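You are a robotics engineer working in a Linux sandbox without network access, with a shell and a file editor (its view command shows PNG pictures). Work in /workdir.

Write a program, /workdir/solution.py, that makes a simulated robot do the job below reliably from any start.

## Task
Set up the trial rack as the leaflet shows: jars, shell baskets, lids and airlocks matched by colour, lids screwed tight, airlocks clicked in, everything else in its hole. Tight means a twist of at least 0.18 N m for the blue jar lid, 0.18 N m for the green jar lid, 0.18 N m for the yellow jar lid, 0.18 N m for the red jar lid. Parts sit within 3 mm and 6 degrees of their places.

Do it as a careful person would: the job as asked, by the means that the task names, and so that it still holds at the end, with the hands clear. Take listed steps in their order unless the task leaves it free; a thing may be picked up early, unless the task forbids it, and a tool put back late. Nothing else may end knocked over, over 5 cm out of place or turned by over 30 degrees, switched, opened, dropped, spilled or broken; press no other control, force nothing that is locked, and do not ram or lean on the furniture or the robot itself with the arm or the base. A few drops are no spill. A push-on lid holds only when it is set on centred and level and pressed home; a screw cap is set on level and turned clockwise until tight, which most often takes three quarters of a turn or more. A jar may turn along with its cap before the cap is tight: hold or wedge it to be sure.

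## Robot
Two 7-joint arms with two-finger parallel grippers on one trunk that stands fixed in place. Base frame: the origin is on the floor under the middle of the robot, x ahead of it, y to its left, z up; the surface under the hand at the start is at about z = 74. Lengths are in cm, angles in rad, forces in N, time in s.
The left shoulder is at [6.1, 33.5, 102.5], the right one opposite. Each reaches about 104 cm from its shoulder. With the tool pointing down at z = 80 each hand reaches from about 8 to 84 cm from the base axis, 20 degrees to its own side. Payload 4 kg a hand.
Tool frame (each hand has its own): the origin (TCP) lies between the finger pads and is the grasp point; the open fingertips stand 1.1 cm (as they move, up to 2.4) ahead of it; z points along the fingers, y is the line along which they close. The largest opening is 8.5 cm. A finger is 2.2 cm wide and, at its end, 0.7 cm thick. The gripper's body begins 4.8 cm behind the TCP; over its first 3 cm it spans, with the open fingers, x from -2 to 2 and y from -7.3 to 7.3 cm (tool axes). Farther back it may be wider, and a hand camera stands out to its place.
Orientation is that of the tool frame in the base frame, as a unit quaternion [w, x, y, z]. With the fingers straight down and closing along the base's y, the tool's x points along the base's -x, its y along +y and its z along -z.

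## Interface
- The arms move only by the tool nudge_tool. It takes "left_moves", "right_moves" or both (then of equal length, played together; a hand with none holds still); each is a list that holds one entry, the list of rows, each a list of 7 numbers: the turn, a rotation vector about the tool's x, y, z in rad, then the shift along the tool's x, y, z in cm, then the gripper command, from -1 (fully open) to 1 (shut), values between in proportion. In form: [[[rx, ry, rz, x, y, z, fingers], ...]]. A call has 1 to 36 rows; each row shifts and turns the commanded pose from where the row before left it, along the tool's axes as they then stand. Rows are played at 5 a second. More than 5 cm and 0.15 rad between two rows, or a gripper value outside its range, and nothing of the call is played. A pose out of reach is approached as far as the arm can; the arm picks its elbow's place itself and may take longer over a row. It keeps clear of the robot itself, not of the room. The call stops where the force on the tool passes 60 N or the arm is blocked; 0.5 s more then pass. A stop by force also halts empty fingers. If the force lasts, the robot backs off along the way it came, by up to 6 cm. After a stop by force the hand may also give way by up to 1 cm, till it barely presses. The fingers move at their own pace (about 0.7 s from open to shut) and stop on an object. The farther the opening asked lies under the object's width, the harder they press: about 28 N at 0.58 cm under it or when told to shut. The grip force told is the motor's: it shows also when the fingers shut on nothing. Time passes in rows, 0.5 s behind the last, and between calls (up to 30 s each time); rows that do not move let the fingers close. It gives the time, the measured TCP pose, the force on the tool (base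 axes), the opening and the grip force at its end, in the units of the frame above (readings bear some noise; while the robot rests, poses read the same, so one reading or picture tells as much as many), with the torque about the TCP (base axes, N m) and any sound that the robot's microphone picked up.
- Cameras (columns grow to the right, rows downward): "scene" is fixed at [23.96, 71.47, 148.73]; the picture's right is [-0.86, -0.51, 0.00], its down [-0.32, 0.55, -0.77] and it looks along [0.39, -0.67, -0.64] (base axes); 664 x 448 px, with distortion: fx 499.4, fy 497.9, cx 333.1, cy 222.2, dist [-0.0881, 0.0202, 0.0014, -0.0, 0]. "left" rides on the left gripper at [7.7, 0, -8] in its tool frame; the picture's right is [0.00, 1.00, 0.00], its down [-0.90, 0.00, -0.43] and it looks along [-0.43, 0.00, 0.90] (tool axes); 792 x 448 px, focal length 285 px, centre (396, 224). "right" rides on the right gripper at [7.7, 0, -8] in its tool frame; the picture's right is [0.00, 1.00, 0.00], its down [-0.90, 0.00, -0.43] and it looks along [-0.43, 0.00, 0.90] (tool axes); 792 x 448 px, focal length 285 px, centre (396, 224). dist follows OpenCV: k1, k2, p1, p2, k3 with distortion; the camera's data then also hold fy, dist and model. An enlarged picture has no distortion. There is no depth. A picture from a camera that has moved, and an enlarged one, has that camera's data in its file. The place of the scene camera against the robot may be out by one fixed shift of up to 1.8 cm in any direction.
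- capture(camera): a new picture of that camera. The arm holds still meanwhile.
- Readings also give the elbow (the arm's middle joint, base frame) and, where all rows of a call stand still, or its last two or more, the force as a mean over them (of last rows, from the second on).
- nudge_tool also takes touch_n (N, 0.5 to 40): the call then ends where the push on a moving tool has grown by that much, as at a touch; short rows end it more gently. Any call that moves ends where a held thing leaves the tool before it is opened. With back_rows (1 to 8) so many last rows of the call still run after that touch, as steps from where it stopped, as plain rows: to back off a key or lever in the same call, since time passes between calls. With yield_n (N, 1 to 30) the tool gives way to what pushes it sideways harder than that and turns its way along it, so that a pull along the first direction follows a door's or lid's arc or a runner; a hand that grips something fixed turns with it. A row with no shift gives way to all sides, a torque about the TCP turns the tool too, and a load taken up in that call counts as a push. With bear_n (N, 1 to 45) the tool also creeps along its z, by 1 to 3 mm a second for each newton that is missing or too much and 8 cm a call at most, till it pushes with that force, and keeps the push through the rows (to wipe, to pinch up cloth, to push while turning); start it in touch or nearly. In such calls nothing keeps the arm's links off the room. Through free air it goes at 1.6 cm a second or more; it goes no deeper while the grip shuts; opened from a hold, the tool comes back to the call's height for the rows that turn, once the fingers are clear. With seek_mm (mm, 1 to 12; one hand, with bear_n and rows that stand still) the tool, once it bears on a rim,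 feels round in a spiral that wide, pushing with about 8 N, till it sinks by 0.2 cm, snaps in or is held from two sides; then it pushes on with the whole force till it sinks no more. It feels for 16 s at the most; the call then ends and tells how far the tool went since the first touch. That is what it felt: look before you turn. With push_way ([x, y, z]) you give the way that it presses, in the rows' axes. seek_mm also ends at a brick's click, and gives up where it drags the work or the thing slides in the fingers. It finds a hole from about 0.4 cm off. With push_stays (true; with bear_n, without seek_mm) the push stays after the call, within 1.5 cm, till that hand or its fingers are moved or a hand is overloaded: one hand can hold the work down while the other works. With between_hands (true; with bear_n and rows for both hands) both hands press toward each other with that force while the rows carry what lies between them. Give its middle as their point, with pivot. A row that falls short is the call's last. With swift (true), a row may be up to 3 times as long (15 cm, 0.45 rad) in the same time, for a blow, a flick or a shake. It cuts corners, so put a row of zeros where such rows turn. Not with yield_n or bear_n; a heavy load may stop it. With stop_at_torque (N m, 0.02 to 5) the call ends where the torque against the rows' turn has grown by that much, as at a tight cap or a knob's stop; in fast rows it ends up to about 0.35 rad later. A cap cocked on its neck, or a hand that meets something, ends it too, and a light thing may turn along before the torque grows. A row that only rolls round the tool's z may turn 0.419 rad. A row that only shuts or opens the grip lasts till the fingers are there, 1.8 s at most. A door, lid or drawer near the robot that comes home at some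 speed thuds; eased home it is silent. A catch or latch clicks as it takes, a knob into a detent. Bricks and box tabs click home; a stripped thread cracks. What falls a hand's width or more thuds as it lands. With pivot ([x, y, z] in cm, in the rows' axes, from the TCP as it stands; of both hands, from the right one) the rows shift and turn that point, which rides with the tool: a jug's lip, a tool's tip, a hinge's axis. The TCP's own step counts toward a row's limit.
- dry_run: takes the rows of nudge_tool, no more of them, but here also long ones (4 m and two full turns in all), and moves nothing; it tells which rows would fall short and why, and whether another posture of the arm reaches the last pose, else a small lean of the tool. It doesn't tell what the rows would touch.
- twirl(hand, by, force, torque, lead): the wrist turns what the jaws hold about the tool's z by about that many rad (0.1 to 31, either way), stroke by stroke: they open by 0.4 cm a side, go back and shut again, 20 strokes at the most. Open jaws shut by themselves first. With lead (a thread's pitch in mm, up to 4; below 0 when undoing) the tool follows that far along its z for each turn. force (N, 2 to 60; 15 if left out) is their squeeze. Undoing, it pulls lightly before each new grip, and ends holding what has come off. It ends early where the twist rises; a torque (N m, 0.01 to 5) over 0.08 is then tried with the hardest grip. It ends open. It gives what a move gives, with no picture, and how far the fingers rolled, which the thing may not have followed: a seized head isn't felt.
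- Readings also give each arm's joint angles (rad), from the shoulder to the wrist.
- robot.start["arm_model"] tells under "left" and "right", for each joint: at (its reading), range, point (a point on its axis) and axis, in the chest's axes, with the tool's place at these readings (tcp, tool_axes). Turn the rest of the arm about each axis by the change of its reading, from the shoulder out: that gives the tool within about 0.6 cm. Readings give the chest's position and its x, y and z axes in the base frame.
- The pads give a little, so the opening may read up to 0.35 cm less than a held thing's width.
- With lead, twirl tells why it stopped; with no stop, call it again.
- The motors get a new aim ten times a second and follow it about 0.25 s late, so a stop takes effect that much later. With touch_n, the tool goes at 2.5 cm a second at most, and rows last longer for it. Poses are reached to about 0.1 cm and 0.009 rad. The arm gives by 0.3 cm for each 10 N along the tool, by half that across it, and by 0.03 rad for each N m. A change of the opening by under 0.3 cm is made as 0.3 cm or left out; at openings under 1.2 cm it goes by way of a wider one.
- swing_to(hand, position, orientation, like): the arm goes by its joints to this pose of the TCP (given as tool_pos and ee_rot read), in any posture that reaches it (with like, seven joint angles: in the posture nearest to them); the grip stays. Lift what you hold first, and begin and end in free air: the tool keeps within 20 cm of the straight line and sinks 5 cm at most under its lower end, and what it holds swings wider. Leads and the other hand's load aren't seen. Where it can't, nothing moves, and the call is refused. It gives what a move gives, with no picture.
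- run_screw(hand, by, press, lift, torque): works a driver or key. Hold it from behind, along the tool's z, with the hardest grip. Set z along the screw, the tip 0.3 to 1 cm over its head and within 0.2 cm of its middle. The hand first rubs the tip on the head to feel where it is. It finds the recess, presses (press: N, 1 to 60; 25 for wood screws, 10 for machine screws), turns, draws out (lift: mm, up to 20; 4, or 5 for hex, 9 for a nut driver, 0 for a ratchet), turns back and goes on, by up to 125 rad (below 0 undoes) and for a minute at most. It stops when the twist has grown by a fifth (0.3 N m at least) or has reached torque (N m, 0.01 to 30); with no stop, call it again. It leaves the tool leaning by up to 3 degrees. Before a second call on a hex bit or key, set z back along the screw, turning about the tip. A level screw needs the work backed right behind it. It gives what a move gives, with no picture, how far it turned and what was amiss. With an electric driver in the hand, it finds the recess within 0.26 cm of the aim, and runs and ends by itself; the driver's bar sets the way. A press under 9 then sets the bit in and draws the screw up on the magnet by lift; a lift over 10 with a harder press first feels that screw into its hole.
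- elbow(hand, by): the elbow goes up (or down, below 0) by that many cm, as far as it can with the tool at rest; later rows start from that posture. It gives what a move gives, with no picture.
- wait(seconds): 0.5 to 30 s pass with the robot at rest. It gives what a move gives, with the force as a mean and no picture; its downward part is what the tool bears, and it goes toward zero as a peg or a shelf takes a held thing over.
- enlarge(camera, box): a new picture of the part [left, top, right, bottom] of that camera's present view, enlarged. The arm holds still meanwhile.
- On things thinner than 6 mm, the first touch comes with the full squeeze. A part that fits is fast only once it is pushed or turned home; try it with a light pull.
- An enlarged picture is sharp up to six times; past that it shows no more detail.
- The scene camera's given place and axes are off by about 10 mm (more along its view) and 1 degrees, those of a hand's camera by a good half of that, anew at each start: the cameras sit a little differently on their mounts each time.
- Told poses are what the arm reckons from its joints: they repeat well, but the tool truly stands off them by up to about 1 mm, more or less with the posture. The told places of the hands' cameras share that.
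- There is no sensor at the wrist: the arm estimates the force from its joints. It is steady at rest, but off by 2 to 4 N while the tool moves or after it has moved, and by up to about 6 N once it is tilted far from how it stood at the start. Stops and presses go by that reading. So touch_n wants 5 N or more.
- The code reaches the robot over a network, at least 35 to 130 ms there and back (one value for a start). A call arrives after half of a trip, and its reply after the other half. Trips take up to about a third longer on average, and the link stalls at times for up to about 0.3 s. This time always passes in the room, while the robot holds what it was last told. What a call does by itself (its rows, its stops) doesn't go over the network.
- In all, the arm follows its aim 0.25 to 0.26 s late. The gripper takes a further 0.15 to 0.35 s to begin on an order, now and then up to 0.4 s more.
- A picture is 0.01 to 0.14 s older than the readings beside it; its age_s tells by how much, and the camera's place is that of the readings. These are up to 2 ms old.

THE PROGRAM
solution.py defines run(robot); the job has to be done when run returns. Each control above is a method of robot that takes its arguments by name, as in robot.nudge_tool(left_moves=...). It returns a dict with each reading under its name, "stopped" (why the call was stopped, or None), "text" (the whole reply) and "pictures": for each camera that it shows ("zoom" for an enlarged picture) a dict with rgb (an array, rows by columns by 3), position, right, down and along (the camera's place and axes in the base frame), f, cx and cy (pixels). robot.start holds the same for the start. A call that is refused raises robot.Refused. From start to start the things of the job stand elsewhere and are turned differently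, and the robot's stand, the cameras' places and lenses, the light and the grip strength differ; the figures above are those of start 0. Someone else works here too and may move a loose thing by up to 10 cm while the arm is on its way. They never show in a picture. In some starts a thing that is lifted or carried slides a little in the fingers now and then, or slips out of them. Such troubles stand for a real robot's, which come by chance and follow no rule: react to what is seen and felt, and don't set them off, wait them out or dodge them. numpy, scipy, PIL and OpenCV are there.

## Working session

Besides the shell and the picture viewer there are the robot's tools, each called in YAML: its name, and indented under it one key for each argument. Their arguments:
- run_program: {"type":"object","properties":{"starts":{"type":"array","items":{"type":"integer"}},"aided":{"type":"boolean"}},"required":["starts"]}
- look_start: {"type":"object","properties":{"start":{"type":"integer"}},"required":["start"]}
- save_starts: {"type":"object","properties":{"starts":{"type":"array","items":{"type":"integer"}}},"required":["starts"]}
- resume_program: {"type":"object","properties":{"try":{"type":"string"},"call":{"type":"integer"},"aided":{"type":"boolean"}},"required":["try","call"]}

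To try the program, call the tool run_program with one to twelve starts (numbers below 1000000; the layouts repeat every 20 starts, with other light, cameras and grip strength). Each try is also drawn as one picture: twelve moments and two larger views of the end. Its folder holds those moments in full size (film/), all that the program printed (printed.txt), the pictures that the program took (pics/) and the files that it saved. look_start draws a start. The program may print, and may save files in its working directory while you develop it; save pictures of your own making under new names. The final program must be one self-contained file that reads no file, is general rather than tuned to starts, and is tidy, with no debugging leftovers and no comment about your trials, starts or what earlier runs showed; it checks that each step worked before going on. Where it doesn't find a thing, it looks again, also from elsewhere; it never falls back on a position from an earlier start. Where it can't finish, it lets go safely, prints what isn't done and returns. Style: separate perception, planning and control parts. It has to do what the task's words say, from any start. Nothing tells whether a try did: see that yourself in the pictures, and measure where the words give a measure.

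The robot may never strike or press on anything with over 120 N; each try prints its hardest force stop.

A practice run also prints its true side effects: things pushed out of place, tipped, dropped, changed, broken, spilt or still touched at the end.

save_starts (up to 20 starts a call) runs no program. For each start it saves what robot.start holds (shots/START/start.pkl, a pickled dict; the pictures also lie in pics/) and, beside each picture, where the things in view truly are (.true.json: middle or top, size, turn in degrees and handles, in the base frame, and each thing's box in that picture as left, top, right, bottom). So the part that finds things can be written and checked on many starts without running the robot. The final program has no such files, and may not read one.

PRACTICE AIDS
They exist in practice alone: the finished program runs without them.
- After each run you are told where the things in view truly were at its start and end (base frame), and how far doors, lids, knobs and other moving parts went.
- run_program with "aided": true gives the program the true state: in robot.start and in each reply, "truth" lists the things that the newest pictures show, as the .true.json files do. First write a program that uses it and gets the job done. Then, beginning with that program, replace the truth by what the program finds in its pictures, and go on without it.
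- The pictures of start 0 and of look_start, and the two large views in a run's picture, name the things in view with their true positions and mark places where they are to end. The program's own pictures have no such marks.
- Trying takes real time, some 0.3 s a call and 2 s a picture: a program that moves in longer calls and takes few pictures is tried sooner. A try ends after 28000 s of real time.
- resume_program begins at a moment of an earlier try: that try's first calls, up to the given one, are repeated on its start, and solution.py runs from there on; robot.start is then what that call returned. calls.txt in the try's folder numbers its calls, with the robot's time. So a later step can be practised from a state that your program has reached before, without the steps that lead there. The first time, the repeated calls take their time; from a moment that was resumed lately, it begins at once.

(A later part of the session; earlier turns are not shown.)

```bash
cd /workdir; cat src/30_perception.py | head -420
```

```text
# ======================================================================================================
# Perception
# ======================================================================================================

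def label_pixels(rgb, balance):
    """Sorts the pixels by their colour; balance holds the camera's gains for red, green and blue."""
    red, green, blue = cv2.split(cv2.GaussianBlur(rgb, (0, 0), 0.6) * balance + 4)
    warm, cool = np.log(red / green), np.log(blue / green)
    light = np.maximum(np.maximum(red, green), blue)
    tests = (
        (BLACK, (light < 20) | ((light < 48) & (np.hypot(warm - 0.05, cool + 0.08) < 0.27))),
        (BLUE, (cool - warm > 0.15) & (cool > 0.08)),
        (GREEN, warm < -0.1 - 0.25 * np.maximum(cool + 0.35, 0)),
        (PINK, (warm > 0.3) & (cool > 0.02)),
        (RED, (warm > 0.95) & (cool > -0.62)),
        (ROSY, (warm + 0.7 * cool > 0.44) & (cool > -0.5)),
        (ORANGE, (warm > 0.76) & (cool < -0.6)),
        (YELLOW, (warm < 0.4) & (cool < -0.45 - 1.3 * np.maximum(warm, 0.1))),
        (AMBER, cool < -0.2 - 1.6 * np.maximum(warm, 0.4)),
        (WHITE, (warm < 0.2) & (cool > -0.36) & (blue > 138)),
        (PALE, (warm < 0.2) & (cool > -0.36)),
    )
    return np.select([test for _, test in tests], [label for label, _ in tests], WOOD).astype(np.uint8)


def wood_balance(pictures):
    """Gains that give the wood, which fills most of these pictures, its usual colour."""
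    pixels = np.concatenate([rgb[:250:3, ::3].reshape(-1, 3) for rgb in pictures])
    return (np.array([140, 96, 57]) / np.median(pixels, axis=0)).astype(np.float32)


def likelihood_table():
    """How much a pixel's label speaks for (above zero) or against a face of each paint."""
    table = np.full((ANY + 1, HIDDEN + 1), -0.4, np.float32)
    table[:, WOOD] = -1
    for label in range(BLUE, HIDDEN):
        table[label, label] = 1
    for paint, label, value in ((RED, ROSY, 0.8), (PINK, ROSY, 0.6), (RED, ORANGE, 0.2), (ORANGE, RED, 0.3),
                                (BLUE, BLACK, 0.2), (GREEN, BLACK, 0), (RED, BLACK, 0), (YELLOW, AMBER, 0.5), (AMBER, YELLOW, 0.3), (AMBER, WOOD, -0.25), (ORANGE, WOOD, -0.5),
                                (PALE, WOOD, -0.5), (PALE, WHITE, 1), (WHITE, PALE, 0), (BLACK, PALE, 0.2)):
        table[paint, label] = value
    for paint, wood, pale in ((CREAM, 0.02, 0.1), (MESH, -0.15, 0.4), (GLASS, -0.15, 0.25), (PLAIN, 0.3, 0.3)):
        table[paint] = -0.5 if paint == PLAIN else -0.05
        table[paint, WOOD], table[paint, [PALE, WHITE]] = wood, pale
    table[CREAM, WHITE] = 0.3
    table[NOT_WHITE] = 0
    table[NOT_WHITE, [PALE, WHITE]] = -0.4, -1
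    table[ANY] = table[:, HIDDEN] = 0
    return table


LIKELIHOOD = likelihood_table()


class View:
    """One picture of a hand's camera; hulls are sets of points around the robot's own parts, which hide the scene."""

    def __init__(self, hand, picture, balance, mount, hulls):
        self.hand = hand
        axes = np.array([picture["right"], picture["down"], picture["along"]]).T
        self.told = pose(picture["position"], Rotation.from_matrix(axes).as_matrix())
        self.camera, self.tool = self.told @ mount, self.told @ inverse(Gripper.CAMERA)
        self.focal, self.centre = picture["f"], np.array([picture["cx"], picture["cy"]]) - 0.5
        self.rgb, self.hulls = np.ascontiguousarray(picture["rgb"], np.uint8), hulls
        self.all_labels = label_pixels(self.rgb.astype(np.float32), balance)
        self.all_labels[[0, -1]] = self.all_labels[:, [0, -1]] = HIDDEN
        self.set_mount(mount)

    def set_mount(self, mount):
        """Takes over how the camera truly sits against its told place, and blanks out the robot."""
        self.camera, self.labels = self.told @ mount, self.all_labels.copy()
        for hull in self.hulls:
            self.blank(hull, 5)

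    def blank(self, points, margin, only=None):
        """Hides the pixels within the outline of some points, or just those with certain labels."""
        local = (points - self.eye) @ self.camera[:3, :3]
        if local[:, 2].max() < 2:
            return
        outline = cv2.convexHull(self.pixels(np.maximum(local, [-np.inf, -np.inf, 0.4])).round().astype(np.int32))
        mask = cv2.polylines(cv2.fillConvexPoly(np.zeros_like(self.labels), outline, 1), [outline], True, 1, 2 * margin) > 0
        self.labels[mask if only is None else mask & np.isin(self.labels, only)] = HIDDEN

    def blank_wide_patches(self, labels, area):
        """Hides the patches of these labels that are larger than this area, if they lie at the rack's height."""
        count, patches = cv2.connectedComponents(np.isin(self.all_labels, labels).astype(np.uint8))
        rows, columns = np.nonzero(patches)
        rays = np.c_[(np.c_[columns, rows] - self.centre) / self.focal, np.ones(len(rows))]
        depths = (self.eye[2] - Rack.TOP) / np.maximum(-rays @ self.camera[2, :3], 0.3)
        areas = np.bincount(patches[rows, columns], (depths / self.focal) ** 2 / np.linalg.norm(rays, axis=1), count)
        self.labels[(areas > area)[patches]] = HIDDEN

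    def variant(self, labels=None, frame=np.eye(4)):
        """A copy with other labels, or carried along by a frame."""
        other = copy.copy(self)
        other.labels = (self.labels if labels is None else labels).copy()
        other.camera, other.tool = frame @ self.camera, frame @ self.tool
        return other

    @property
    def eye(self):
        return self.camera[:3, 3]

    def project(self, points):
        return self.pixels((points - self.eye) @ self.camera[:3, :3])

    def pixels(self, local):
        return local[..., :2] * (self.focal / np.maximum(local[..., 2:], 0.01)) + self.centre

    def index(self, pixels):
        return tuple(np.clip(pixels[..., 1 - k] + 0.5, 0, size - 1).astype(np.intp) for k, size in enumerate(self.labels.shape))

    def label_at(self, pixels):
        return self.labels[self.index(pixels)]

    def shows(self, points):
        return self.label_at(self.project(points)) != HIDDEN


@dataclass(eq=False)
class Thing:
    """Something with a model, a label for its OWN paint, and a pose once it is found."""
    name: str
    model: object
    own: int = ANY
    kind: Kind = None
    colour: str = None
    pose: np.ndarray = None
    last_pose: np.ndarray = None

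    def lose(self):
        self.last_pose, self.pose = self.pose, None

    def paints(self, paints):
        return np.where(paints == OWN, self.own, paints)

    @property
    def middle(self):
        return apply(self.pose, [self.model.middle])[0]

    def at(self, place):
        return replace(self, pose=place)

    def reversed(self):
        return self.at(self.pose @ pose(2 * self.kind.reversed_about * Z, turn(np.pi * X)))


def colour_scores(thing, poses, views):
    """How well the pictures' colours bear out each of a stack of poses: an area, summed over the views."""
    model, total = thing.model, np.zeros(len(poses))
    table, patches = LIKELIHOOD[thing.paints(model.patch_paints)], model.patches.astype(np.float32)
    for view in views:
        local = (inverse(view.camera) @ poses).astype(np.float32)
        pixels = view.pixels(patches @ np.swapaxes(local[:, :3, :3], 1, 2) + local[:, None, :3, 3])
        shown = np.maximum(unit(inverse(local)[:, :3, 3] - model.middle) @ model.patch_normals.T, 0)
        total += np.sum(shown * table[np.arange(len(patches)), view.label_at(pixels)], 1)
    return total


@dataclass
class Evidence:
    """What edges tell about a twist of a thing: normal equations, and how many of the edges fit."""
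    matrix: np.ndarray
    vector: np.ndarray
    fitting: float = 0
    expected: float = 0

    def __add__(self, other):
        return Evidence(*(a + b for a, b in zip(vars(self).values(), vars(other).values())))

    def blurred(self, spread):
        """The same, allowing for an unknown twist of this size that is common to all of the edges."""
        damping = np.linalg.inv(np.eye(6) + self.matrix * np.square(spread))
        return Evidence(damping @ self.matrix, damping @ self.vector, self.fitting, self.expected)

    @property
    def support(self):
        return self.fitting / (self.expected + 4)


def in_sight(points, eye, blockers):
    seen, ways = np.ones(len(points), bool), unit(points - eye)
    for other in blockers:
        near = seen & (np.linalg.norm(np.cross(other.middle - eye, ways), axis=1) < other.model.radius)
        if near.any():
            back = inverse(other.pose)
            seen[near] = ~other.model.hides(apply(back, points[near]), apply(back, [eye])[0], 0.12)
    return seen


def visible_edges(thing, view, blockers, glass=False):
    edges = thing.model.edges(apply(inverse(thing.pose), [view.eye])[0])
    rot = thing.pose[:3, :3]
    edges = Edges(apply(thing.pose, edges.points), edges.along @ rot.T, edges.inward @ rot.T, thing.paints(edges.paints))
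    edges = edges.only(view.shows(edges.points) & (glass | (edges.paints != GLASS)))
    return edges.only(in_sight(edges.points, view.eye, blockers))


def colour_share(thing, views, blockers):
    """How much of what the views should show of a thing's own colour they do show."""
    shape, matches = thing.model, [np.ones(2)]
    for view in views:
        eye = apply(inverse(thing.pose), [view.eye])[0]
        facing = (shape.patch_paints == OWN) & (np.sum(unit(shape.patch_normals) * unit(eye - shape.patches), 1) > 0.2)
        points = apply(thing.pose, shape.patches[facing & ~shape.hides(shape.patches, eye, -0.09)])
        labels = view.label_at(view.project(points))[in_sight(points, view.eye, blockers)]
        matches.append(LIKELIHOOD[thing.own, labels[labels != HIDDEN]] >= 0)
    return np.concatenate(matches).mean()


def picture_normals(edges, view):
    """The ways across the edges in a picture, away from their painted side."""
    along, inward = (view.project(edges.points + 0.01 * unit(way)) - view.project(edges.points) for way in (edges.along, edges.inward))
    normals = unit(along[:, ::-1] * [1, -1])
    return normals * np.where(np.sum(normals * inward, 1) > 0, -1, 1)[:, None]


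def outline_scorer(thing, views, blockers):
    """A function that tells how well the steps in the pictures bear out each of a stack of poses near the thing's own."""
    outlines = [(view, visible_edges(thing, view, blockers)) for view in views]

    def scores(poses):
        total = np.zeros(len(poses))
        for view, edges in outlines:
            at, across = view.project(apply(poses @ inverse(thing.pose), edges.points)), 2 * picture_normals(edges, view)
            inner, outer = view.index(at - across), view.index(at + across)
            step = np.linalg.norm(view.rgb[inner].astype(np.float32) - view.rgb[outer], axis=-1)
            match = [LIKELIHOOD[edges.paints, view.labels[side]].clip(-0.5, 0.5) for side in (inner, outer)]
            merit = (np.sqrt(step / 12) * (0.3 + match[0] - match[1])).clip(0, 1)
            hidden = (view.labels[inner] == HIDDEN) | (view.labels[outer] == HIDDEN)
            total += (np.where(hidden, 0.3, merit).sum(1) + 4) / (len(edges.points) + 8)
        return total
    return scores


def trace_edges(edges, view, reach):
    """Looks across each edge for the step that the picture shows there.

    Gives the edges' normals in the picture, the offsets along them in pixels (nan: none found), and which edges
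    could not be found even at their true place, since they lie against the same colour or against something hidden.
    """
    at, normals = view.project(edges.points), picture_normals(edges, view)
    steps = np.arange(-reach - 3, reach + 3.1, 0.5)
    grid = (at[:, None] + steps[:, None] * normals[:, None]).astype(np.float32)
    side = (0.7 * normals[:, None, ::-1] * [1, -1]).astype(np.float32)
    colours = sum(cv2.remap(view.rgb, grid + k * side, None, cv2.INTER_CUBIC).astype(np.float32) for k in (-1, 0, 1)) / 3
    slope = np.linalg.norm(ndimage.gaussian_filter1d(colours, 1.2, axis=1, order=1), axis=2)
    exact = np.linalg.norm(ndimage.gaussian_filter1d(colours.clip(1) ** 2.2, 1.2, axis=1, order=1), axis=2)
    labels = view.label_at(grid)
    match = LIKELIHOOD[edges.paints[:, None], labels].clip(-0.5, 0.5)
    drop = ndimage.correlate1d(match, np.r_[np.ones(5), np.zeros(1), -np.ones(5)] / 5, axis=1)
    clear = ndimage.maximum_filter1d(labels, 9, axis=1) != HIDDEN
    peak = (exact >= np.roll(exact, 1, 1)) & (exact > np.roll(exact, -1, 1)) & (np.abs(steps) <= reach)
    merit = np.sqrt(slope) * (0.3 + drop) * (peak & clear & (slope > 1.5)) * np.exp(-(steps / reach) ** 2)
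    rows, best = np.arange(len(at)), merit.argmax(1)
    before, top, after = (exact[rows, np.clip(best + k, 0, len(steps) - 1)] for k in (-1, 0, 1))
    offsets = steps[best] + 0.25 * (after - before) / np.maximum(2 * top - before - after, 1e-6)
    offsets[merit[rows, best] < 0.1] = np.nan
    return normals, offsets, np.minimum(merit[rows, best], 1.5) / 1.5, clear[:, len(steps) // 2]


def edge_evidence(thing, view, blockers, reach):
    edges = visible_edges(thing, view, blockers)
    if len(edges.points) == 0:
        return Evidence(np.zeros((6, 6)), np.zeros(6))
    normals, offsets, trust, clear = trace_edges(edges, view, reach)
    found = np.isfinite(offsets)
    local = (edges.points[found] - view.eye) @ view.camera[:3, :3]
    pull = np.c_[normals[found], -np.sum(normals[found] * local[:, :2], 1) / local[:, 2]] * view.focal / local[:, 2:]
    pull = pull @ view.camera[:3, :3].T
    jacobian = np.c_[pull, np.cross(edges.points[found] - thing.middle, pull)]
    weights = trust[found] / (1 + (offsets[found] / (0.25 * reach)) ** 2) / 0.6 ** 2
    fitting = np.abs(offsets) < 1.3
    return Evidence(jacobian.T * weights @ jacobian, jacobian.T * weights @ offsets[found],
                    fitting.sum(), (fitting | clear).sum())


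def spread(shift, tilt, lift=None, yaw=None):
    return np.array([shift, shift, shift if lift is None else lift, tilt, tilt, tilt if yaw is None else yaw])


POSTURE_ERROR = spread(0.04, 0.0015)       # by which the camera stands off its reckoned place, anew in each posture


def fit_edges(thing, views, blockers, doubt, reaches=(5, 3, 2, 2)):
    """The pose that lays a thing's edges on those of the pictures, within the doubt of its present pose."""
    place, weight = thing.pose, np.diag(1 / doubt ** 2) if doubt.ndim == 1 else np.linalg.inv(doubt)
    for reach in reaches:
        total = Evidence(weight, weight @ twist_between(place, thing.pose, thing.model.middle))
        for view in views:
            total += edge_evidence(thing.at(place), view, blockers, reach).blurred(POSTURE_ERROR)
        place = moved(place, np.linalg.solve(total.matrix, total.vector), thing.model.middle)
    return place, total


def climb(scorer, poses, about, scatter, rounds, rng, settle=None, count=120):
    """Improves a stack of poses by trying ever closer neighbours of the best ones; gives the best and its score."""
    for k in range(rounds + 1):
        poses = settle(poses) if settle else poses
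        scores = scorer(poses)
        order = np.argsort(-scores)[:8]
        best = poses[order]
        twists = rng.normal(size=(count, 6)) * scatter * 0.7 ** k * rng.uniform(0.2, 1, (count, 1))
        poses = np.concatenate([best, moved(best[rng.integers(len(best), size=count)], twists, about)])
    return best[0], scores[order[0]]


def climb_colours(thing, poses, views, *manner):
    return climb(lambda tries: colour_scores(thing, tries, views), poses, thing.model.middle, *manner)


def find_rack(rack, views, rng):
    """Searches the whole table for the rack's row of labels."""
    grid = np.array(list(itertools.product(np.arange(35, 86, 1.2), np.arange(-36, 37, 2.0), np.arange(-0.6, 0.61, 0.1))))
    poses = pose(np.c_[grid[:, :2], np.full(len(grid), Rack.TOP)], turn(grid[:, 2:] * Z))
    scores = np.concatenate([colour_scores(rack, part, views) for part in np.array_split(poses, 20)])
    place, score = climb_colours(rack, poses[np.argsort(-scores)[:8]], views, spread(0.8, 0, 0, 0.05), 5, rng)
    return place if score > 14 else None


def sight_rack(rack, view, rng, roughly):
    """The rack's pose as one view alone shows it, and the evidence for it."""
    if roughly:
        rack = rack.at(climb_colours(rack, rack.pose[None], [view], spread(1.0, 0, 0.5, 0.02), 6, rng)[0])
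    doubt, reaches = (spread(0.6, 0.015), (6, 4, 3, 2, 2)) if roughly else (spread(0.2, 0.005), (3, 2, 2))
    place, _ = fit_edges(rack, [view], [], doubt, reaches)
    return place, edge_evidence(rack.at(place), view, [], 2).blurred(POSTURE_ERROR)


def anchored(view, rack, blockers):
    """The view, set right by the rack's edges in it; this takes out most of the error of the arm's posture."""
    place, evidence = fit_edges(rack, [view], [other for other in blockers if other.kind], spread(0.15, 0.002), (6, 4, 3, 2))
    return view.variant(frame=rack.pose @ inverse(place)) if evidence.support > 0.6 else view


def calibrate(rack, views, rng):
    """Fits the rack's pose, and the way that each camera sits on its mount, to the rack's edges in many views."""
    mounts = {hand: np.eye(4) for hand in HANDS}
    weight = 1 / np.r_[spread(30, 0.001, 0.06, 1), spread(0.6, 0.012), spread(0.6, 0.012)] ** 2
    for roughly in (True, True, False):
        sightings = []
        for view in views:
            place, evidence = sight_rack(rack, view, rng, roughly)
            if evidence.support > 0.65 and evidence.fitting > (120 if roughly else 40):
                sightings.append((view, inverse(view.camera) @ place, evidence))
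        for _ in range(3):
            level = pose([0, 0, Rack.TOP], turn(rotvec_of(rack.pose[:3, :3]) * Z))
            wanted = [twist_between(rack.pose, level, 0 * X) * [0, 0, 1, 1, 1, 0]]
            wanted += [twist_between(mounts[hand], np.eye(4), 0 * X) for hand in HANDS]
            matrix, vector = np.diag(weight), weight * np.concatenate(wanted)
            for view, seen, evidence in sightings:
                camera, rot, first = view.told @ mounts[view.hand], view.told[:3, :3], 6 + 6 * HANDS.index(view.hand)
                link = np.eye(6, 18)
                link[:, first:first + 6] = -np.block([[rot, np.cross(rot.T, rack.middle - camera[:3, 3]).T], [0 * rot, rot]])
                matrix += link.T @ evidence.matrix @ link
                vector += link.T @ evidence.matrix @ twist_between(rack.pose, camera @ seen, 0 * X)
            twists = np.linalg.solve(matrix, vector).reshape(3, 6)
            rack = rack.at(moved(rack.pose, twists[0], 0 * X))
            mounts = {hand: moved(mounts[hand], twist, 0 * X) for hand, twist in zip(HANDS, twists[1:])}
        for view in views:
            view.set_mount(mounts[view.hand])
    return rack.pose, mounts, min(sum(view.hand == hand for view, _, _ in sightings) for hand in HANDS)


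def find_leaflet(leaflet, rack, views, rng):
    """The leaflet stands somewhere behind the rack."""
    count = 2000
    feet = apply(rack.pose, rng.uniform([8, -45, 0], [40, 45, 0], (count, 3))) + (Rack.TABLE - Rack.TOP) * Z
    poses = pose(feet, turn(rng.uniform(-0.9, 0.9, (count, 1)) * Z) @ turn(Leaflet.LEAN * Y))
    best = np.argsort(-colour_scores(leaflet, poses, views[::2]))[:30]
    place, score = climb_colours(leaflet, poses[best], views, spread(3, 0, 0, 0.12), 8, rng)
    return fit_edges(leaflet.at(place), views, [], spread(1.0, 0.02, 0.1), (8, 6, 4, 3))[0] if score > 300 else None


class Finder:
    """Looks for loose parts in a set of views, after blanking out what is accounted for."""

    def __init__(self, views, scene, rng):
        self.views, self.rack, self.leaflet, self.rng = views, scene.rack, scene.leaflet, rng
        self.unexplained, self.known = {view: view.variant() for view in views}, list(scene.fixtures)
        corners = np.array(list(itertools.product((-4.4, 2.7), (-2.9, 2.9), (0,))))
        for view in self.unexplained.values():
            view.blank_wide_patches([YELLOW], 150)
            view.blank_wide_patches([WHITE], 45)
            if self.leaflet.pose is not None:
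                view.blank(apply(self.leaflet.pose, self.leaflet.model.borders.points), 3, only=[WHITE])
            for colour, pocket in Rack.POCKETS.items():
                view.blank(apply(self.rack.pose, pocket + corners), 2, only=[COLOUR_LABEL[colour], ROSY, ORANGE, AMBER, WHITE])
        for thing in scene.located():
            self._account_for(thing)

    def _account_for(self, thing):
        shape = thing.model
        coloured = shape.vertices[[k + step for k, paint in enumerate(shape.paints) if paint == OWN for step in (0, 1)]]
        for view in self.unexplained.values():
            view.blank(apply(thing.pose, coloured.reshape(-1, 3)), 2, only=np.flatnonzero(LIKELIHOOD[thing.own] > 0))
            view.blank(apply(thing.pose, shape.skin), 1, only=[PALE, WHITE])
        self.known.append(thing)

    def _views_at(self, point):
        return [self.unexplained[view] for view in nearest_views(self.views, point)]

    def _votes(self, label, pixels):
        """For each point of a grid, how much the views agree that it shows this colour."""
        hits = misses = 0
        for view, at in zip(self.unexplained.values(), pixels):
            patches = cv2.morphologyEx((LIKELIHOOD[label] > 0.4)[view.labels].astype(np.uint8), cv2.MORPH_OPEN, np.ones((2, 2)))
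            seen = view.variant(np.where(cv2.dilate(patches, np.ones((9, 9))), label, view.labels)).label_at(at)
            hits, misses = hits + (seen == label), misses + (seen == WOOD)
        return ndimage.gaussian_filter(np.where(hits >= min(2, len(self.views)), hits / (hits + 1.5 * misses + 1), 0), 0.7)

    def _guesses(self, thing, spot):
        """The best poses about a spot, standing and otherwise, each with its score."""
        views, shape = self._views_at(spot), thing.model
        anchor = shape.patches[shape.patch_paints == OWN].mean(0)
        for upright, count in ((True, 200), (False, 900)):
            tilts = np.zeros(count) if upright else self.rng.choice([0.9, 1.45, 1.57, 1.57, 1.57, np.pi], count)
            rots = turn(self.rng.uniform(0, 2 * np.pi, (count, 1)) * Z) @ turn(tilts[:, None] * Y)
            anchors = anchor + self.rng.uniform(0, not upright, (count, 1)) * (shape.middle - anchor)
```

```bash
cd /workdir; sed -n 420,668p src/30_perception.py; cat src/40_kinematics.py
```

```text
            anchors = anchor + self.rng.uniform(0, not upright, (count, 1)) * (shape.middle - anchor)
            poses = pose(spot + self.rng.normal(size=(count, 3)) - np.einsum("nij,nj->ni", rots, anchors), rots)
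            scatter = spread(0.9, 0 if upright else 0.3, yaw=0.4)
            place, score = climb_colours(thing, poses, views, scatter, 4, self.rng, self._settled(thing), 60)
            yield score / max(len(views), 3), thing.at(place)

    def _settled(self, thing):
        """Keeps poses out of the table, and from floating far over what lies under them."""
        def settle(poses):
            lowest = (thing.model.skin @ poses[:, 2, :3].T).min(0) + poses[:, 2, 3]
            under = Rack.floor(apply(inverse(self.rack.pose), poses[:, :3, 3]) * [0.8, 0.9, 1]) + Rack.TOP
            return shifted(poses, (np.clip(lowest, Rack.TABLE - 0.1, under + 2.0) - lowest)[:, None] * Z)
        return settle

    def _variants(self, thing, scatter, settle=None):
        """Fitted poses near the thing's own, which the colours alone can't tell apart."""
        thing = thing.at(climb_colours(thing, thing.pose[None], self._views_at(thing.middle), scatter, 4, self.rng, settle, 80)[0])
        variants = [each for each in (thing, thing.reversed()) if each.pose[2, 2] > -0.45] if thing.kind.reversed_about else [thing]
        return [each.at(fit_edges(each, nearest_views(self.views, thing.middle), self.known, spread(0.5, 0.15))[0]) for each in variants]

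    def _judge(self, thing):
        """Support for a pose by edges and colours, and the pose itself, stood exactly on the floor if that fits as well."""
        views = nearest_views(self.views, thing.middle)
        place, evidence = locate(thing, views, self.known)
        colours = colour_scores(thing, place[None], self._views_at(thing.middle))[0] / max(len(views), 3)
        merit = colours * evidence.support * outline_strength(thing.at(place), views, self.known) ** 2
        likely = np.interp(angle_between(place[:3, 2], Z), [0, 0.02, 0.35, 0.6, 1.1, 1.35, 1.9, np.pi], [1.15, 1, 1, 0.6, 0.6, 1, 1, 0.85])
        return merit * likely * (evidence.support > 0.68 and merit > 0.45), right_way_round(thing.at(place), views, self.known, 1.0)

    def _identify(self, things, spot):
        guesses = sorted((guess for thing in things for guess in self._guesses(thing, spot)), key=lambda guess: -guess[0])
        verdicts = [self._judge(variant) for score, guess in guesses[:3] if score > max(0.8, 0.65 * guesses[0][0])
                    for variant in self._variants(guess, spread(0.3, 0.1), self._settled(guess))]
        merit, thing = max(verdicts, key=lambda verdict: verdict[0], default=(0, None))
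        return thing if merit > 0 else None

    def confirm(self, thing, places):
        """The thing's fitted pose, if it is at or near one of these places."""
        guesses = [thing.at(place) for place in places]
        guesses += [variant for guess in guesses for variant in self._variants(guess, spread(0.8, 0.12))]
        merit, thing = max(map(self._judge, guesses), key=lambda verdict: verdict[0], default=(0, None))
        if merit > 0:
            self._account_for(thing)
            return thing.pose
        return None

    def search(self, things, low, high):
        """Gives poses for those of the things that are found between two corners."""
        grid = np.stack(np.meshgrid(*(np.arange(a, b, 0.9) for a, b in zip(low, high)), indexing="ij"), -1)
        pixels = [view.project(grid.astype(np.float32)).astype(np.float32) for view in self.views]
        room = grid[..., 2] > Rack.TABLE
        if self.leaflet.pose is not None:
            room &= self.leaflet.model.distance(apply(inverse(self.leaflet.pose), grid)) > 1.8
        found = {}
        for label in sorted({thing.own for thing in things}):
            wanted, untried, misses = [thing for thing in things if thing.own == label], room.copy(), 0
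            lately = [np.linalg.norm((grid - thing.last_pose[:3, 3])[..., :2], axis=-1) < 14 for thing in wanted
                      if thing.last_pose is not None]
            while wanted and misses < 5 + 5 * len(lately):
                votes = self._votes(label, pixels) * untried
                if votes.max() < 0.15:
                    break
                spot = grid[np.unravel_index((votes * (1 + np.any(lately, axis=0))).argmax(), votes.shape)]
                untried &= np.linalg.norm(grid - spot, axis=-1) > 2.5
                thing = self._identify(wanted, spot)
                if thing:
                    found[thing.name] = thing.pose
                    wanted = [other for other in wanted if other.name != thing.name]
                    self._account_for(thing)
                misses += not thing
        return found


def nearest_views(views, point, count=6):
    return sorted((view for view in views if view.shows(point)), key=lambda view: np.linalg.norm(view.eye - point))[:count]


def outline_strength(thing, views, blockers):
    """How strongly the pictures show all of a thing's edges, the faint ones of glass too."""
    strengths = [np.zeros(20)]
    for view in views:
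        edges = visible_edges(thing, view, blockers, glass=True)
        if len(edges.points):
            _, offsets, trust, _ = trace_edges(edges, view, 2)
            strengths.append(np.where(np.abs(offsets) < 1.0, trust, 0))
    return np.concatenate(strengths).mean()


def glass_contrast(thing, views, blockers):
    """How much bluer the pictures are just inside the edges of a thing's glass than just outside of them."""
    steps = [np.zeros(5)]
    for view in views:
        edges = visible_edges(thing, view, blockers, glass=True)
        edges = edges.only(edges.paints == GLASS)
        across = picture_normals(edges, view) * view.focal / np.linalg.norm(thing.middle - view.eye)
        inner, outer = (view.rgb[view.index(view.project(edges.points) + offset * across)] + 4.0 for offset in (-0.3, 0.1))
        steps.append(np.log(inner[:, 2] / inner[:, 0] * outer[:, 0] / outer[:, 2]).clip(0, 0.3))
    return np.concatenate(steps).mean()


def right_way_round(thing, views, blockers, margin):
    """Only its glass tells which end of a fallen jar is which; it is reversed if that fits better by the margin."""
    fallen = thing.kind is JAR and thing.pose[2, 2] < 0.8
    if fallen and glass_contrast(thing.reversed(), views, blockers) > margin * glass_contrast(thing, views, blockers):
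        return thing.reversed()
    return thing


def locate(thing, views, blockers):
    """Fits a thing's edges; where it proves to stand on the board or the table, it is set exactly so."""
    place, evidence = fit_edges(thing, views, blockers, spread(0.4, 0.12), (3, 2))
    for floor in (Rack.BOARD, Rack.TABLE):
        if place[2, 2] > np.cos(0.2) and abs(place[2, 3] - floor) < 0.45:
            level = moved(place, np.r_[0, 0, 0, swing(place[:3, 2], Z)], 1.6 * thing.model.middle)
            level[2, 3] = floor
            level, level_evidence = fit_edges(thing.at(level), views, blockers, spread(0.3, 0.0005, 0.04, 0.15), (3, 2, 2))
            if level_evidence.support > evidence.support - 0.07:
                return level, level_evidence
    return place, evidence


def fit_held(thing, tool, views, blockers, rng):
    """A held part's pose and the support for it. It may have slid or swivelled between the pads, and sit a little askew."""
    slip, play, back = np.array([1, 0, 1, 0, 0.25, 0]), np.array([0, 0.03, 0, thing.kind.askew, 0, thing.kind.askew]), inverse(tool)
    thing, views = thing.at(back @ thing.pose), [view.variant(frame=back) for view in views]
    blockers, pivot = [other.at(back @ other.pose) for other in blockers], inverse(thing.pose)[2, 3] * Z
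    link = np.block([[np.eye(3), np.cross(np.eye(3), thing.middle - apply(thing.pose, [pivot])[0]).T], [np.zeros((3, 3)), np.eye(3)]])
    doubt = link * (0.12 * slip + 0.5 * play + spread(0.05, 0.004)) ** 2 @ link.T
    coloured, _ = climb_colours(thing, moved(thing.pose, rng.normal(size=(500, 6)) * 0.9 * slip, pivot), views, 0.4 * slip, 5, rng)
    fits = [fit_edges(thing, views, blockers, doubt, (6, 4, 3, 2))]
    for guess in (thing.pose, coloured):
        tries = moved(guess, rng.normal(size=(4000, 6)) * (0.4 * slip + play) * rng.uniform(0.3, 1.2, (4000, 1)), pivot)
        outlined, _ = climb(outline_scorer(thing.at(guess), views, blockers), tries, pivot, 0.2 * slip + 1.5 * play, 4, rng, None, 500)
        fits.append(fit_edges(thing.at(outlined), views, blockers, doubt, (3, 2, 2)))

    def merit(place):
        seen, ends = [edge_evidence(thing.at(place), view, blockers, 2) for view in views], [0 * Z, thing.model.height * Z]
        return (outline_scorer(thing.at(place), views, blockers)(place[None])[0]
                + np.mean([np.log((each.fitting + 5) / (each.expected + 8)) for each in seen])
                - 0.16 * np.linalg.norm(apply(place, ends) - apply(thing.pose, ends), axis=1).max())

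    place, evidence = max(fits, key=lambda fit: merit(fit[0]))
    return tool @ place, evidence.support


class Scene:
    """What is known of the things on the table. A part without a pose is not found yet, lost or in a hand."""

    def __init__(self, rng):
        self.rng = rng
        self.rack, self.leaflet, self.fixtures = Thing("rack", Rack()), Thing("leaflet", Leaflet()), []
        self.handled, self.fastened = set(), set()         # the latter: lids that are tight, airlocks that have clicked
        self.parts = [Thing(f"{colour} {kind.name}", kind.shape, COLOUR_LABEL[colour], kind, colour)
                      for kind in (JAR, BASKET, LID, AIRLOCK) for colour in COLOURS]
        self.parts += [Thing(kind.name, kind.shape, own, kind)
                       for kind, own in ((FUNNEL, PINK), (BOTTLE, AMBER), (MARKER, WHITE), (CUP, ORANGE))]

    def set_rack(self, place):
        self.rack.pose = place
        self.fixtures = [Thing("fixture", shape, pose=place @ pose([*at, Rack.BOARD - Rack.TOP])) for at, shape in Rack.FIXTURES]

    def located(self):
        return [part for part in self.parts if part.pose is not None]

    def solids(self, but=None):
        return self.fixtures + [part for part in self.located() if but is None or part.name != but.name]

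    def below(self, part):
        """The part that has to be in its place before this one, if any."""
        return next((other for other in self.parts if other.kind is STANDS_ON.get(part.kind) and other.colour == part.colour), None)

    def seat(self, part):
        """The pose in which a part belongs. Where it goes on another part, it follows that one's play in the pocket."""
        hole = Rack.POCKETS[part.colour] if part.colour else Rack.HOLES[part.kind]
        seat, below = self.rack.pose @ pose(hole + part.kind.seat * Z), self.below(part)
        if below and self.is_seated(below):
            seat[:2, 3] = (seat[:2, 3] + 2 * below.middle[:2]) / 3
        return seat

    def height_over_seat(self, part):
        """For a part that stands upright in line with its seat; otherwise infinite."""
        if part.pose is None:
            return np.inf
        local = inverse(self.seat(part)) @ part.pose
        in_line = np.linalg.norm(apply(local, [part.model.middle])[0, :2]) < 0.3 and angle_between(local[:3, 2], Z) < 0.09
        return local[2, 3] if in_line else np.inf

    def is_seated(self, part):
        return -0.9 < self.height_over_seat(part) < 0.22

    def is_engaged(self, part):
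        """Whether a part has gone into or onto what takes it, be it all the way or not."""
        return -0.9 < self.height_over_seat(part) < part.kind.entry - part.kind.seat - 0.15

    def is_done(self, part):
        return part in self.fastened and self.is_engaged(part) if part.kind in (LID, AIRLOCK) else self.is_seated(part)

    def is_covered(self, part):
        return any(self.below(other) is part and self.is_engaged(other) for other in self.parts)

    def refit(self, part, views, doubt):
        """Makes a part's pose fit fresh views; it loses its pose if they don't bear it out."""
        others = self.solids(part)
        tries = moved(part.pose, self.rng.normal(size=(1500, 6)) * 1.5 * doubt, part.model.middle)
        outlined, _ = climb(outline_scorer(part, views, others), tries, part.model.middle, 0.7 * doubt, 3, self.rng, None, 300)
        for guess, reaches in ((part.pose, (8, 5, 3, 2, 2)), (outlined, (3, 2, 2))):
            place, evidence = fit_edges(part.at(guess), views, others, doubt, reaches)
            share = colour_share(part.at(place), views, others)
            if evidence.support > max(0.52, 1.15 - share) or (evidence.support > 0.6 and evidence.fitting > 100):
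                part.pose = right_way_round(part.at(place), views, others, 1.25).pose
                return True
        part.lose()
        return False

    def revise(self, views, parts):
        """Holds the parts' poses against fresh views. Those that are not there lose their pose, and are returned."""
        lost = []
        for part in parts:
            seen_in, others = nearest_views(views, part.middle), self.solids(part)
            place, evidence = fit_edges(part, seen_in, others, spread(0.25, 0.01, 0.1, 0.03), (5, 3, 2))
            share = colour_share(part, seen_in, others)
            if (evidence.expected > 30 and evidence.support < 0.5 and share < 0.7) or (share < 0.3 and evidence.fitting < 50):
                lost.append(part)
            elif len(seen_in) > 2 and evidence.support > 0.75 and np.linalg.norm(part.at(place).middle - part.middle) > 0.3:
                part.pose = locate(part.at(place), seen_in, others)[0]
        for part in lost:
            part.lose()
        return lost

    def is_complete(self):
        return all(thing.pose is not None for thing in (self.leaflet, *self.parts))

    def update(self, views):
        """Checks what is known against views of the whole table, and searches them for the rest."""
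        if self.leaflet.pose is None:
            self.leaflet.pose = find_leaflet(self.leaflet, self.rack, views, self.rng)
        self.revise(views, [part for part in self.located() if not self.is_covered(part)])
        missing = [part for part in self.parts if part.pose is None]
        if not missing:
            return
        finder, centre = Finder(views, self, self.rng), self.rack.pose[:3, 3]
        for part in missing:
            usual = [self.seat(part)] * (part in self.handled) + [self.rack.pose @ pose(Rack.MARKER_STAND)] * (part.kind is MARKER)
            part.pose = finder.confirm(part, usual + [part.last_pose] * (part.last_pose is not None))
        found = finder.search([part for part in missing if part.pose is None], centre + [-30, -68, -4.3], centre + [28, 68, 8])
        for part in missing:
            part.pose = found.get(part.name, part.pose)
            if part.kind is MARKER and part.pose is not None and part.pose[0, 0] < 0:
                part.pose = spun(part.pose, [np.pi])[0]

# ======================================================================================================
# Kinematics
# ======================================================================================================

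class Kinematics:
    """One arm's joints, for stacks of postures at a time."""

    ELBOW_OUT = -0.6                                         # third joint of the preferred posture
    USABLE = np.array([[-2.7, 2.7], [-2.0, 2.0], [-2.7, 2.7], [0.2, 2.4], [-2.6, 2.6], [-1.95, 1.95], [-2.85, 2.85]])
    GIRTH = np.repeat([8.5, 12.0], 5)                        # room that the points of the skeleton need

    def __init__(self, hand, start):
        model = start["arm_model"][hand]
        chest = pose(start["chest position"], np.array(start["chest axes"]).T)
        self.side = SIDE[hand]
        self.at = np.array(model["at"])
        self.points = apply(chest, model["point"])
        self.axes = unit(np.array(model["axis"]) @ chest[:3, :3].T)
        self.tool = chest @ pose(model["tcp"], Rotation.from_matrix(np.array(model["tool_axes"]).T).as_matrix())
        self.shoulder = self.points[1]
        self.screws = np.zeros((7, 4, 4))
        self.screws[:, :3, :3] = np.cross(np.eye(3), self.axes[:, None])
        self.screws[:, :3, 3] = np.cross(self.points, self.axes)

    def forward(self, joints):
        """Tool poses, and a point and the direction of each joint's axis."""
        angles = (joints - self.at)[..., None, None]
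        frames = np.eye(4) + np.sin(angles) * self.screws + (1 - np.cos(angles)) * (self.screws @ self.screws)
        for k in range(1, 7):
            frames[:, k] = frames[:, k - 1] @ frames[:, k]
        rots = frames[..., :3, :3]
        return (frames[:, -1] @ self.tool, (rots @ self.points[..., None])[..., 0] + frames[..., :3, 3],
                (rots @ self.axes[..., None])[..., 0])

    def skeleton(self, joints):
        """Points along the forearm, and along the hand from the TCP back."""
        tools, points, _ = self.forward(joints)
        return np.hstack([np.linspace(points[:, 3], points[:, 5], 5, axis=1), apply(tools, np.outer(np.arange(5), -7.5 * Z))])

    def solve(self, goals):
        """Preferred postures for tool poses, and how far each keeps from the joints' usable ends (< 0: no)."""
        goals = goals.reshape(-1, 4, 4)
        joints = np.tile([0.0, 0.7, self.ELBOW_OUT, 1.1, 0.35, 1.4, 0.0], (len(goals), 1))
        offset = goals[:, :3, 3] - 31 * goals[:, :3, 2] - self.shoulder
        joints[:, 0] = -self.side * np.arctan2(offset[:, 1], offset[:, 0]) - 0.3
        tools, _, axes = self.forward(joints)
        wanted = (turn(swing(goals[:, :3, 2], tools[:, :3, 2])) @ goals[:, :3, :1])[..., 0]
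        joints[:, 6] = np.arctan2(np.sum(np.cross(tools[:, :3, 0], wanted) * axes[:, 6], 1),
                                  np.sum(tools[:, :3, 0] * wanted, 1))
        free = [0, 1, 3, 4, 5, 6]
        for _ in range(16):
            tools, points, axes = self.forward(joints)
            error = np.hstack([(goals[:, :3, 3] - tools[:, :3, 3]) / 30,
                               rotvec_of(goals[:, :3, :3] @ tools[:, :3, :3].transpose(0, 2, 1))])
            jac = np.concatenate([np.cross(axes, tools[:, None, :3, 3] - points) / 30, axes], 2)[:, free]
            step = np.linalg.solve(jac @ jac.transpose(0, 2, 1) + 1e-3 * np.eye(6), jac @ error[..., None])[..., 0]
            joints[:, free] += step / np.maximum(1, np.abs(step).max(1, keepdims=True) / 0.5)
            joints[:, 3] = np.maximum(joints[:, 3], 0.08)
        joints = wrap(joints)
        margin = np.minimum(joints - self.USABLE[:, 0], self.USABLE[:, 1] - joints).min(1)
        return joints, np.where(np.linalg.norm(error, axis=1) < 0.005, margin, -1.0)

    def follow(self, joints, path):
        """The postures that the arm takes along a path of tool poses, or None where it would leave its usable range."""
        postures = []
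        for goal in path:
            for _ in range(12):
                tools, points, axes = (part[0] for part in self.forward(joints[None]))
                error = np.r_[(goal[:3, 3] - tools[:3, 3]) / 30, rotvec_of(goal[:3, :3] @ tools[:3, :3].T)]
                if np.linalg.norm(error) < 0.002:
                    break
                jac = np.hstack([np.cross(axes, tools[:3, 3] - points) / 30, axes])
                step = jac @ np.linalg.solve(jac.T @ jac + 1e-5 * np.eye(6), error)
                joints = joints + step / max(1, np.abs(step).max() / 0.15)
            else:
                return None
            if np.any(joints < self.USABLE[:, 0] - 0.08) or np.any(joints > self.USABLE[:, 1] + 0.08):
                return None
            postures.append(joints)
        return np.array(postures)
```

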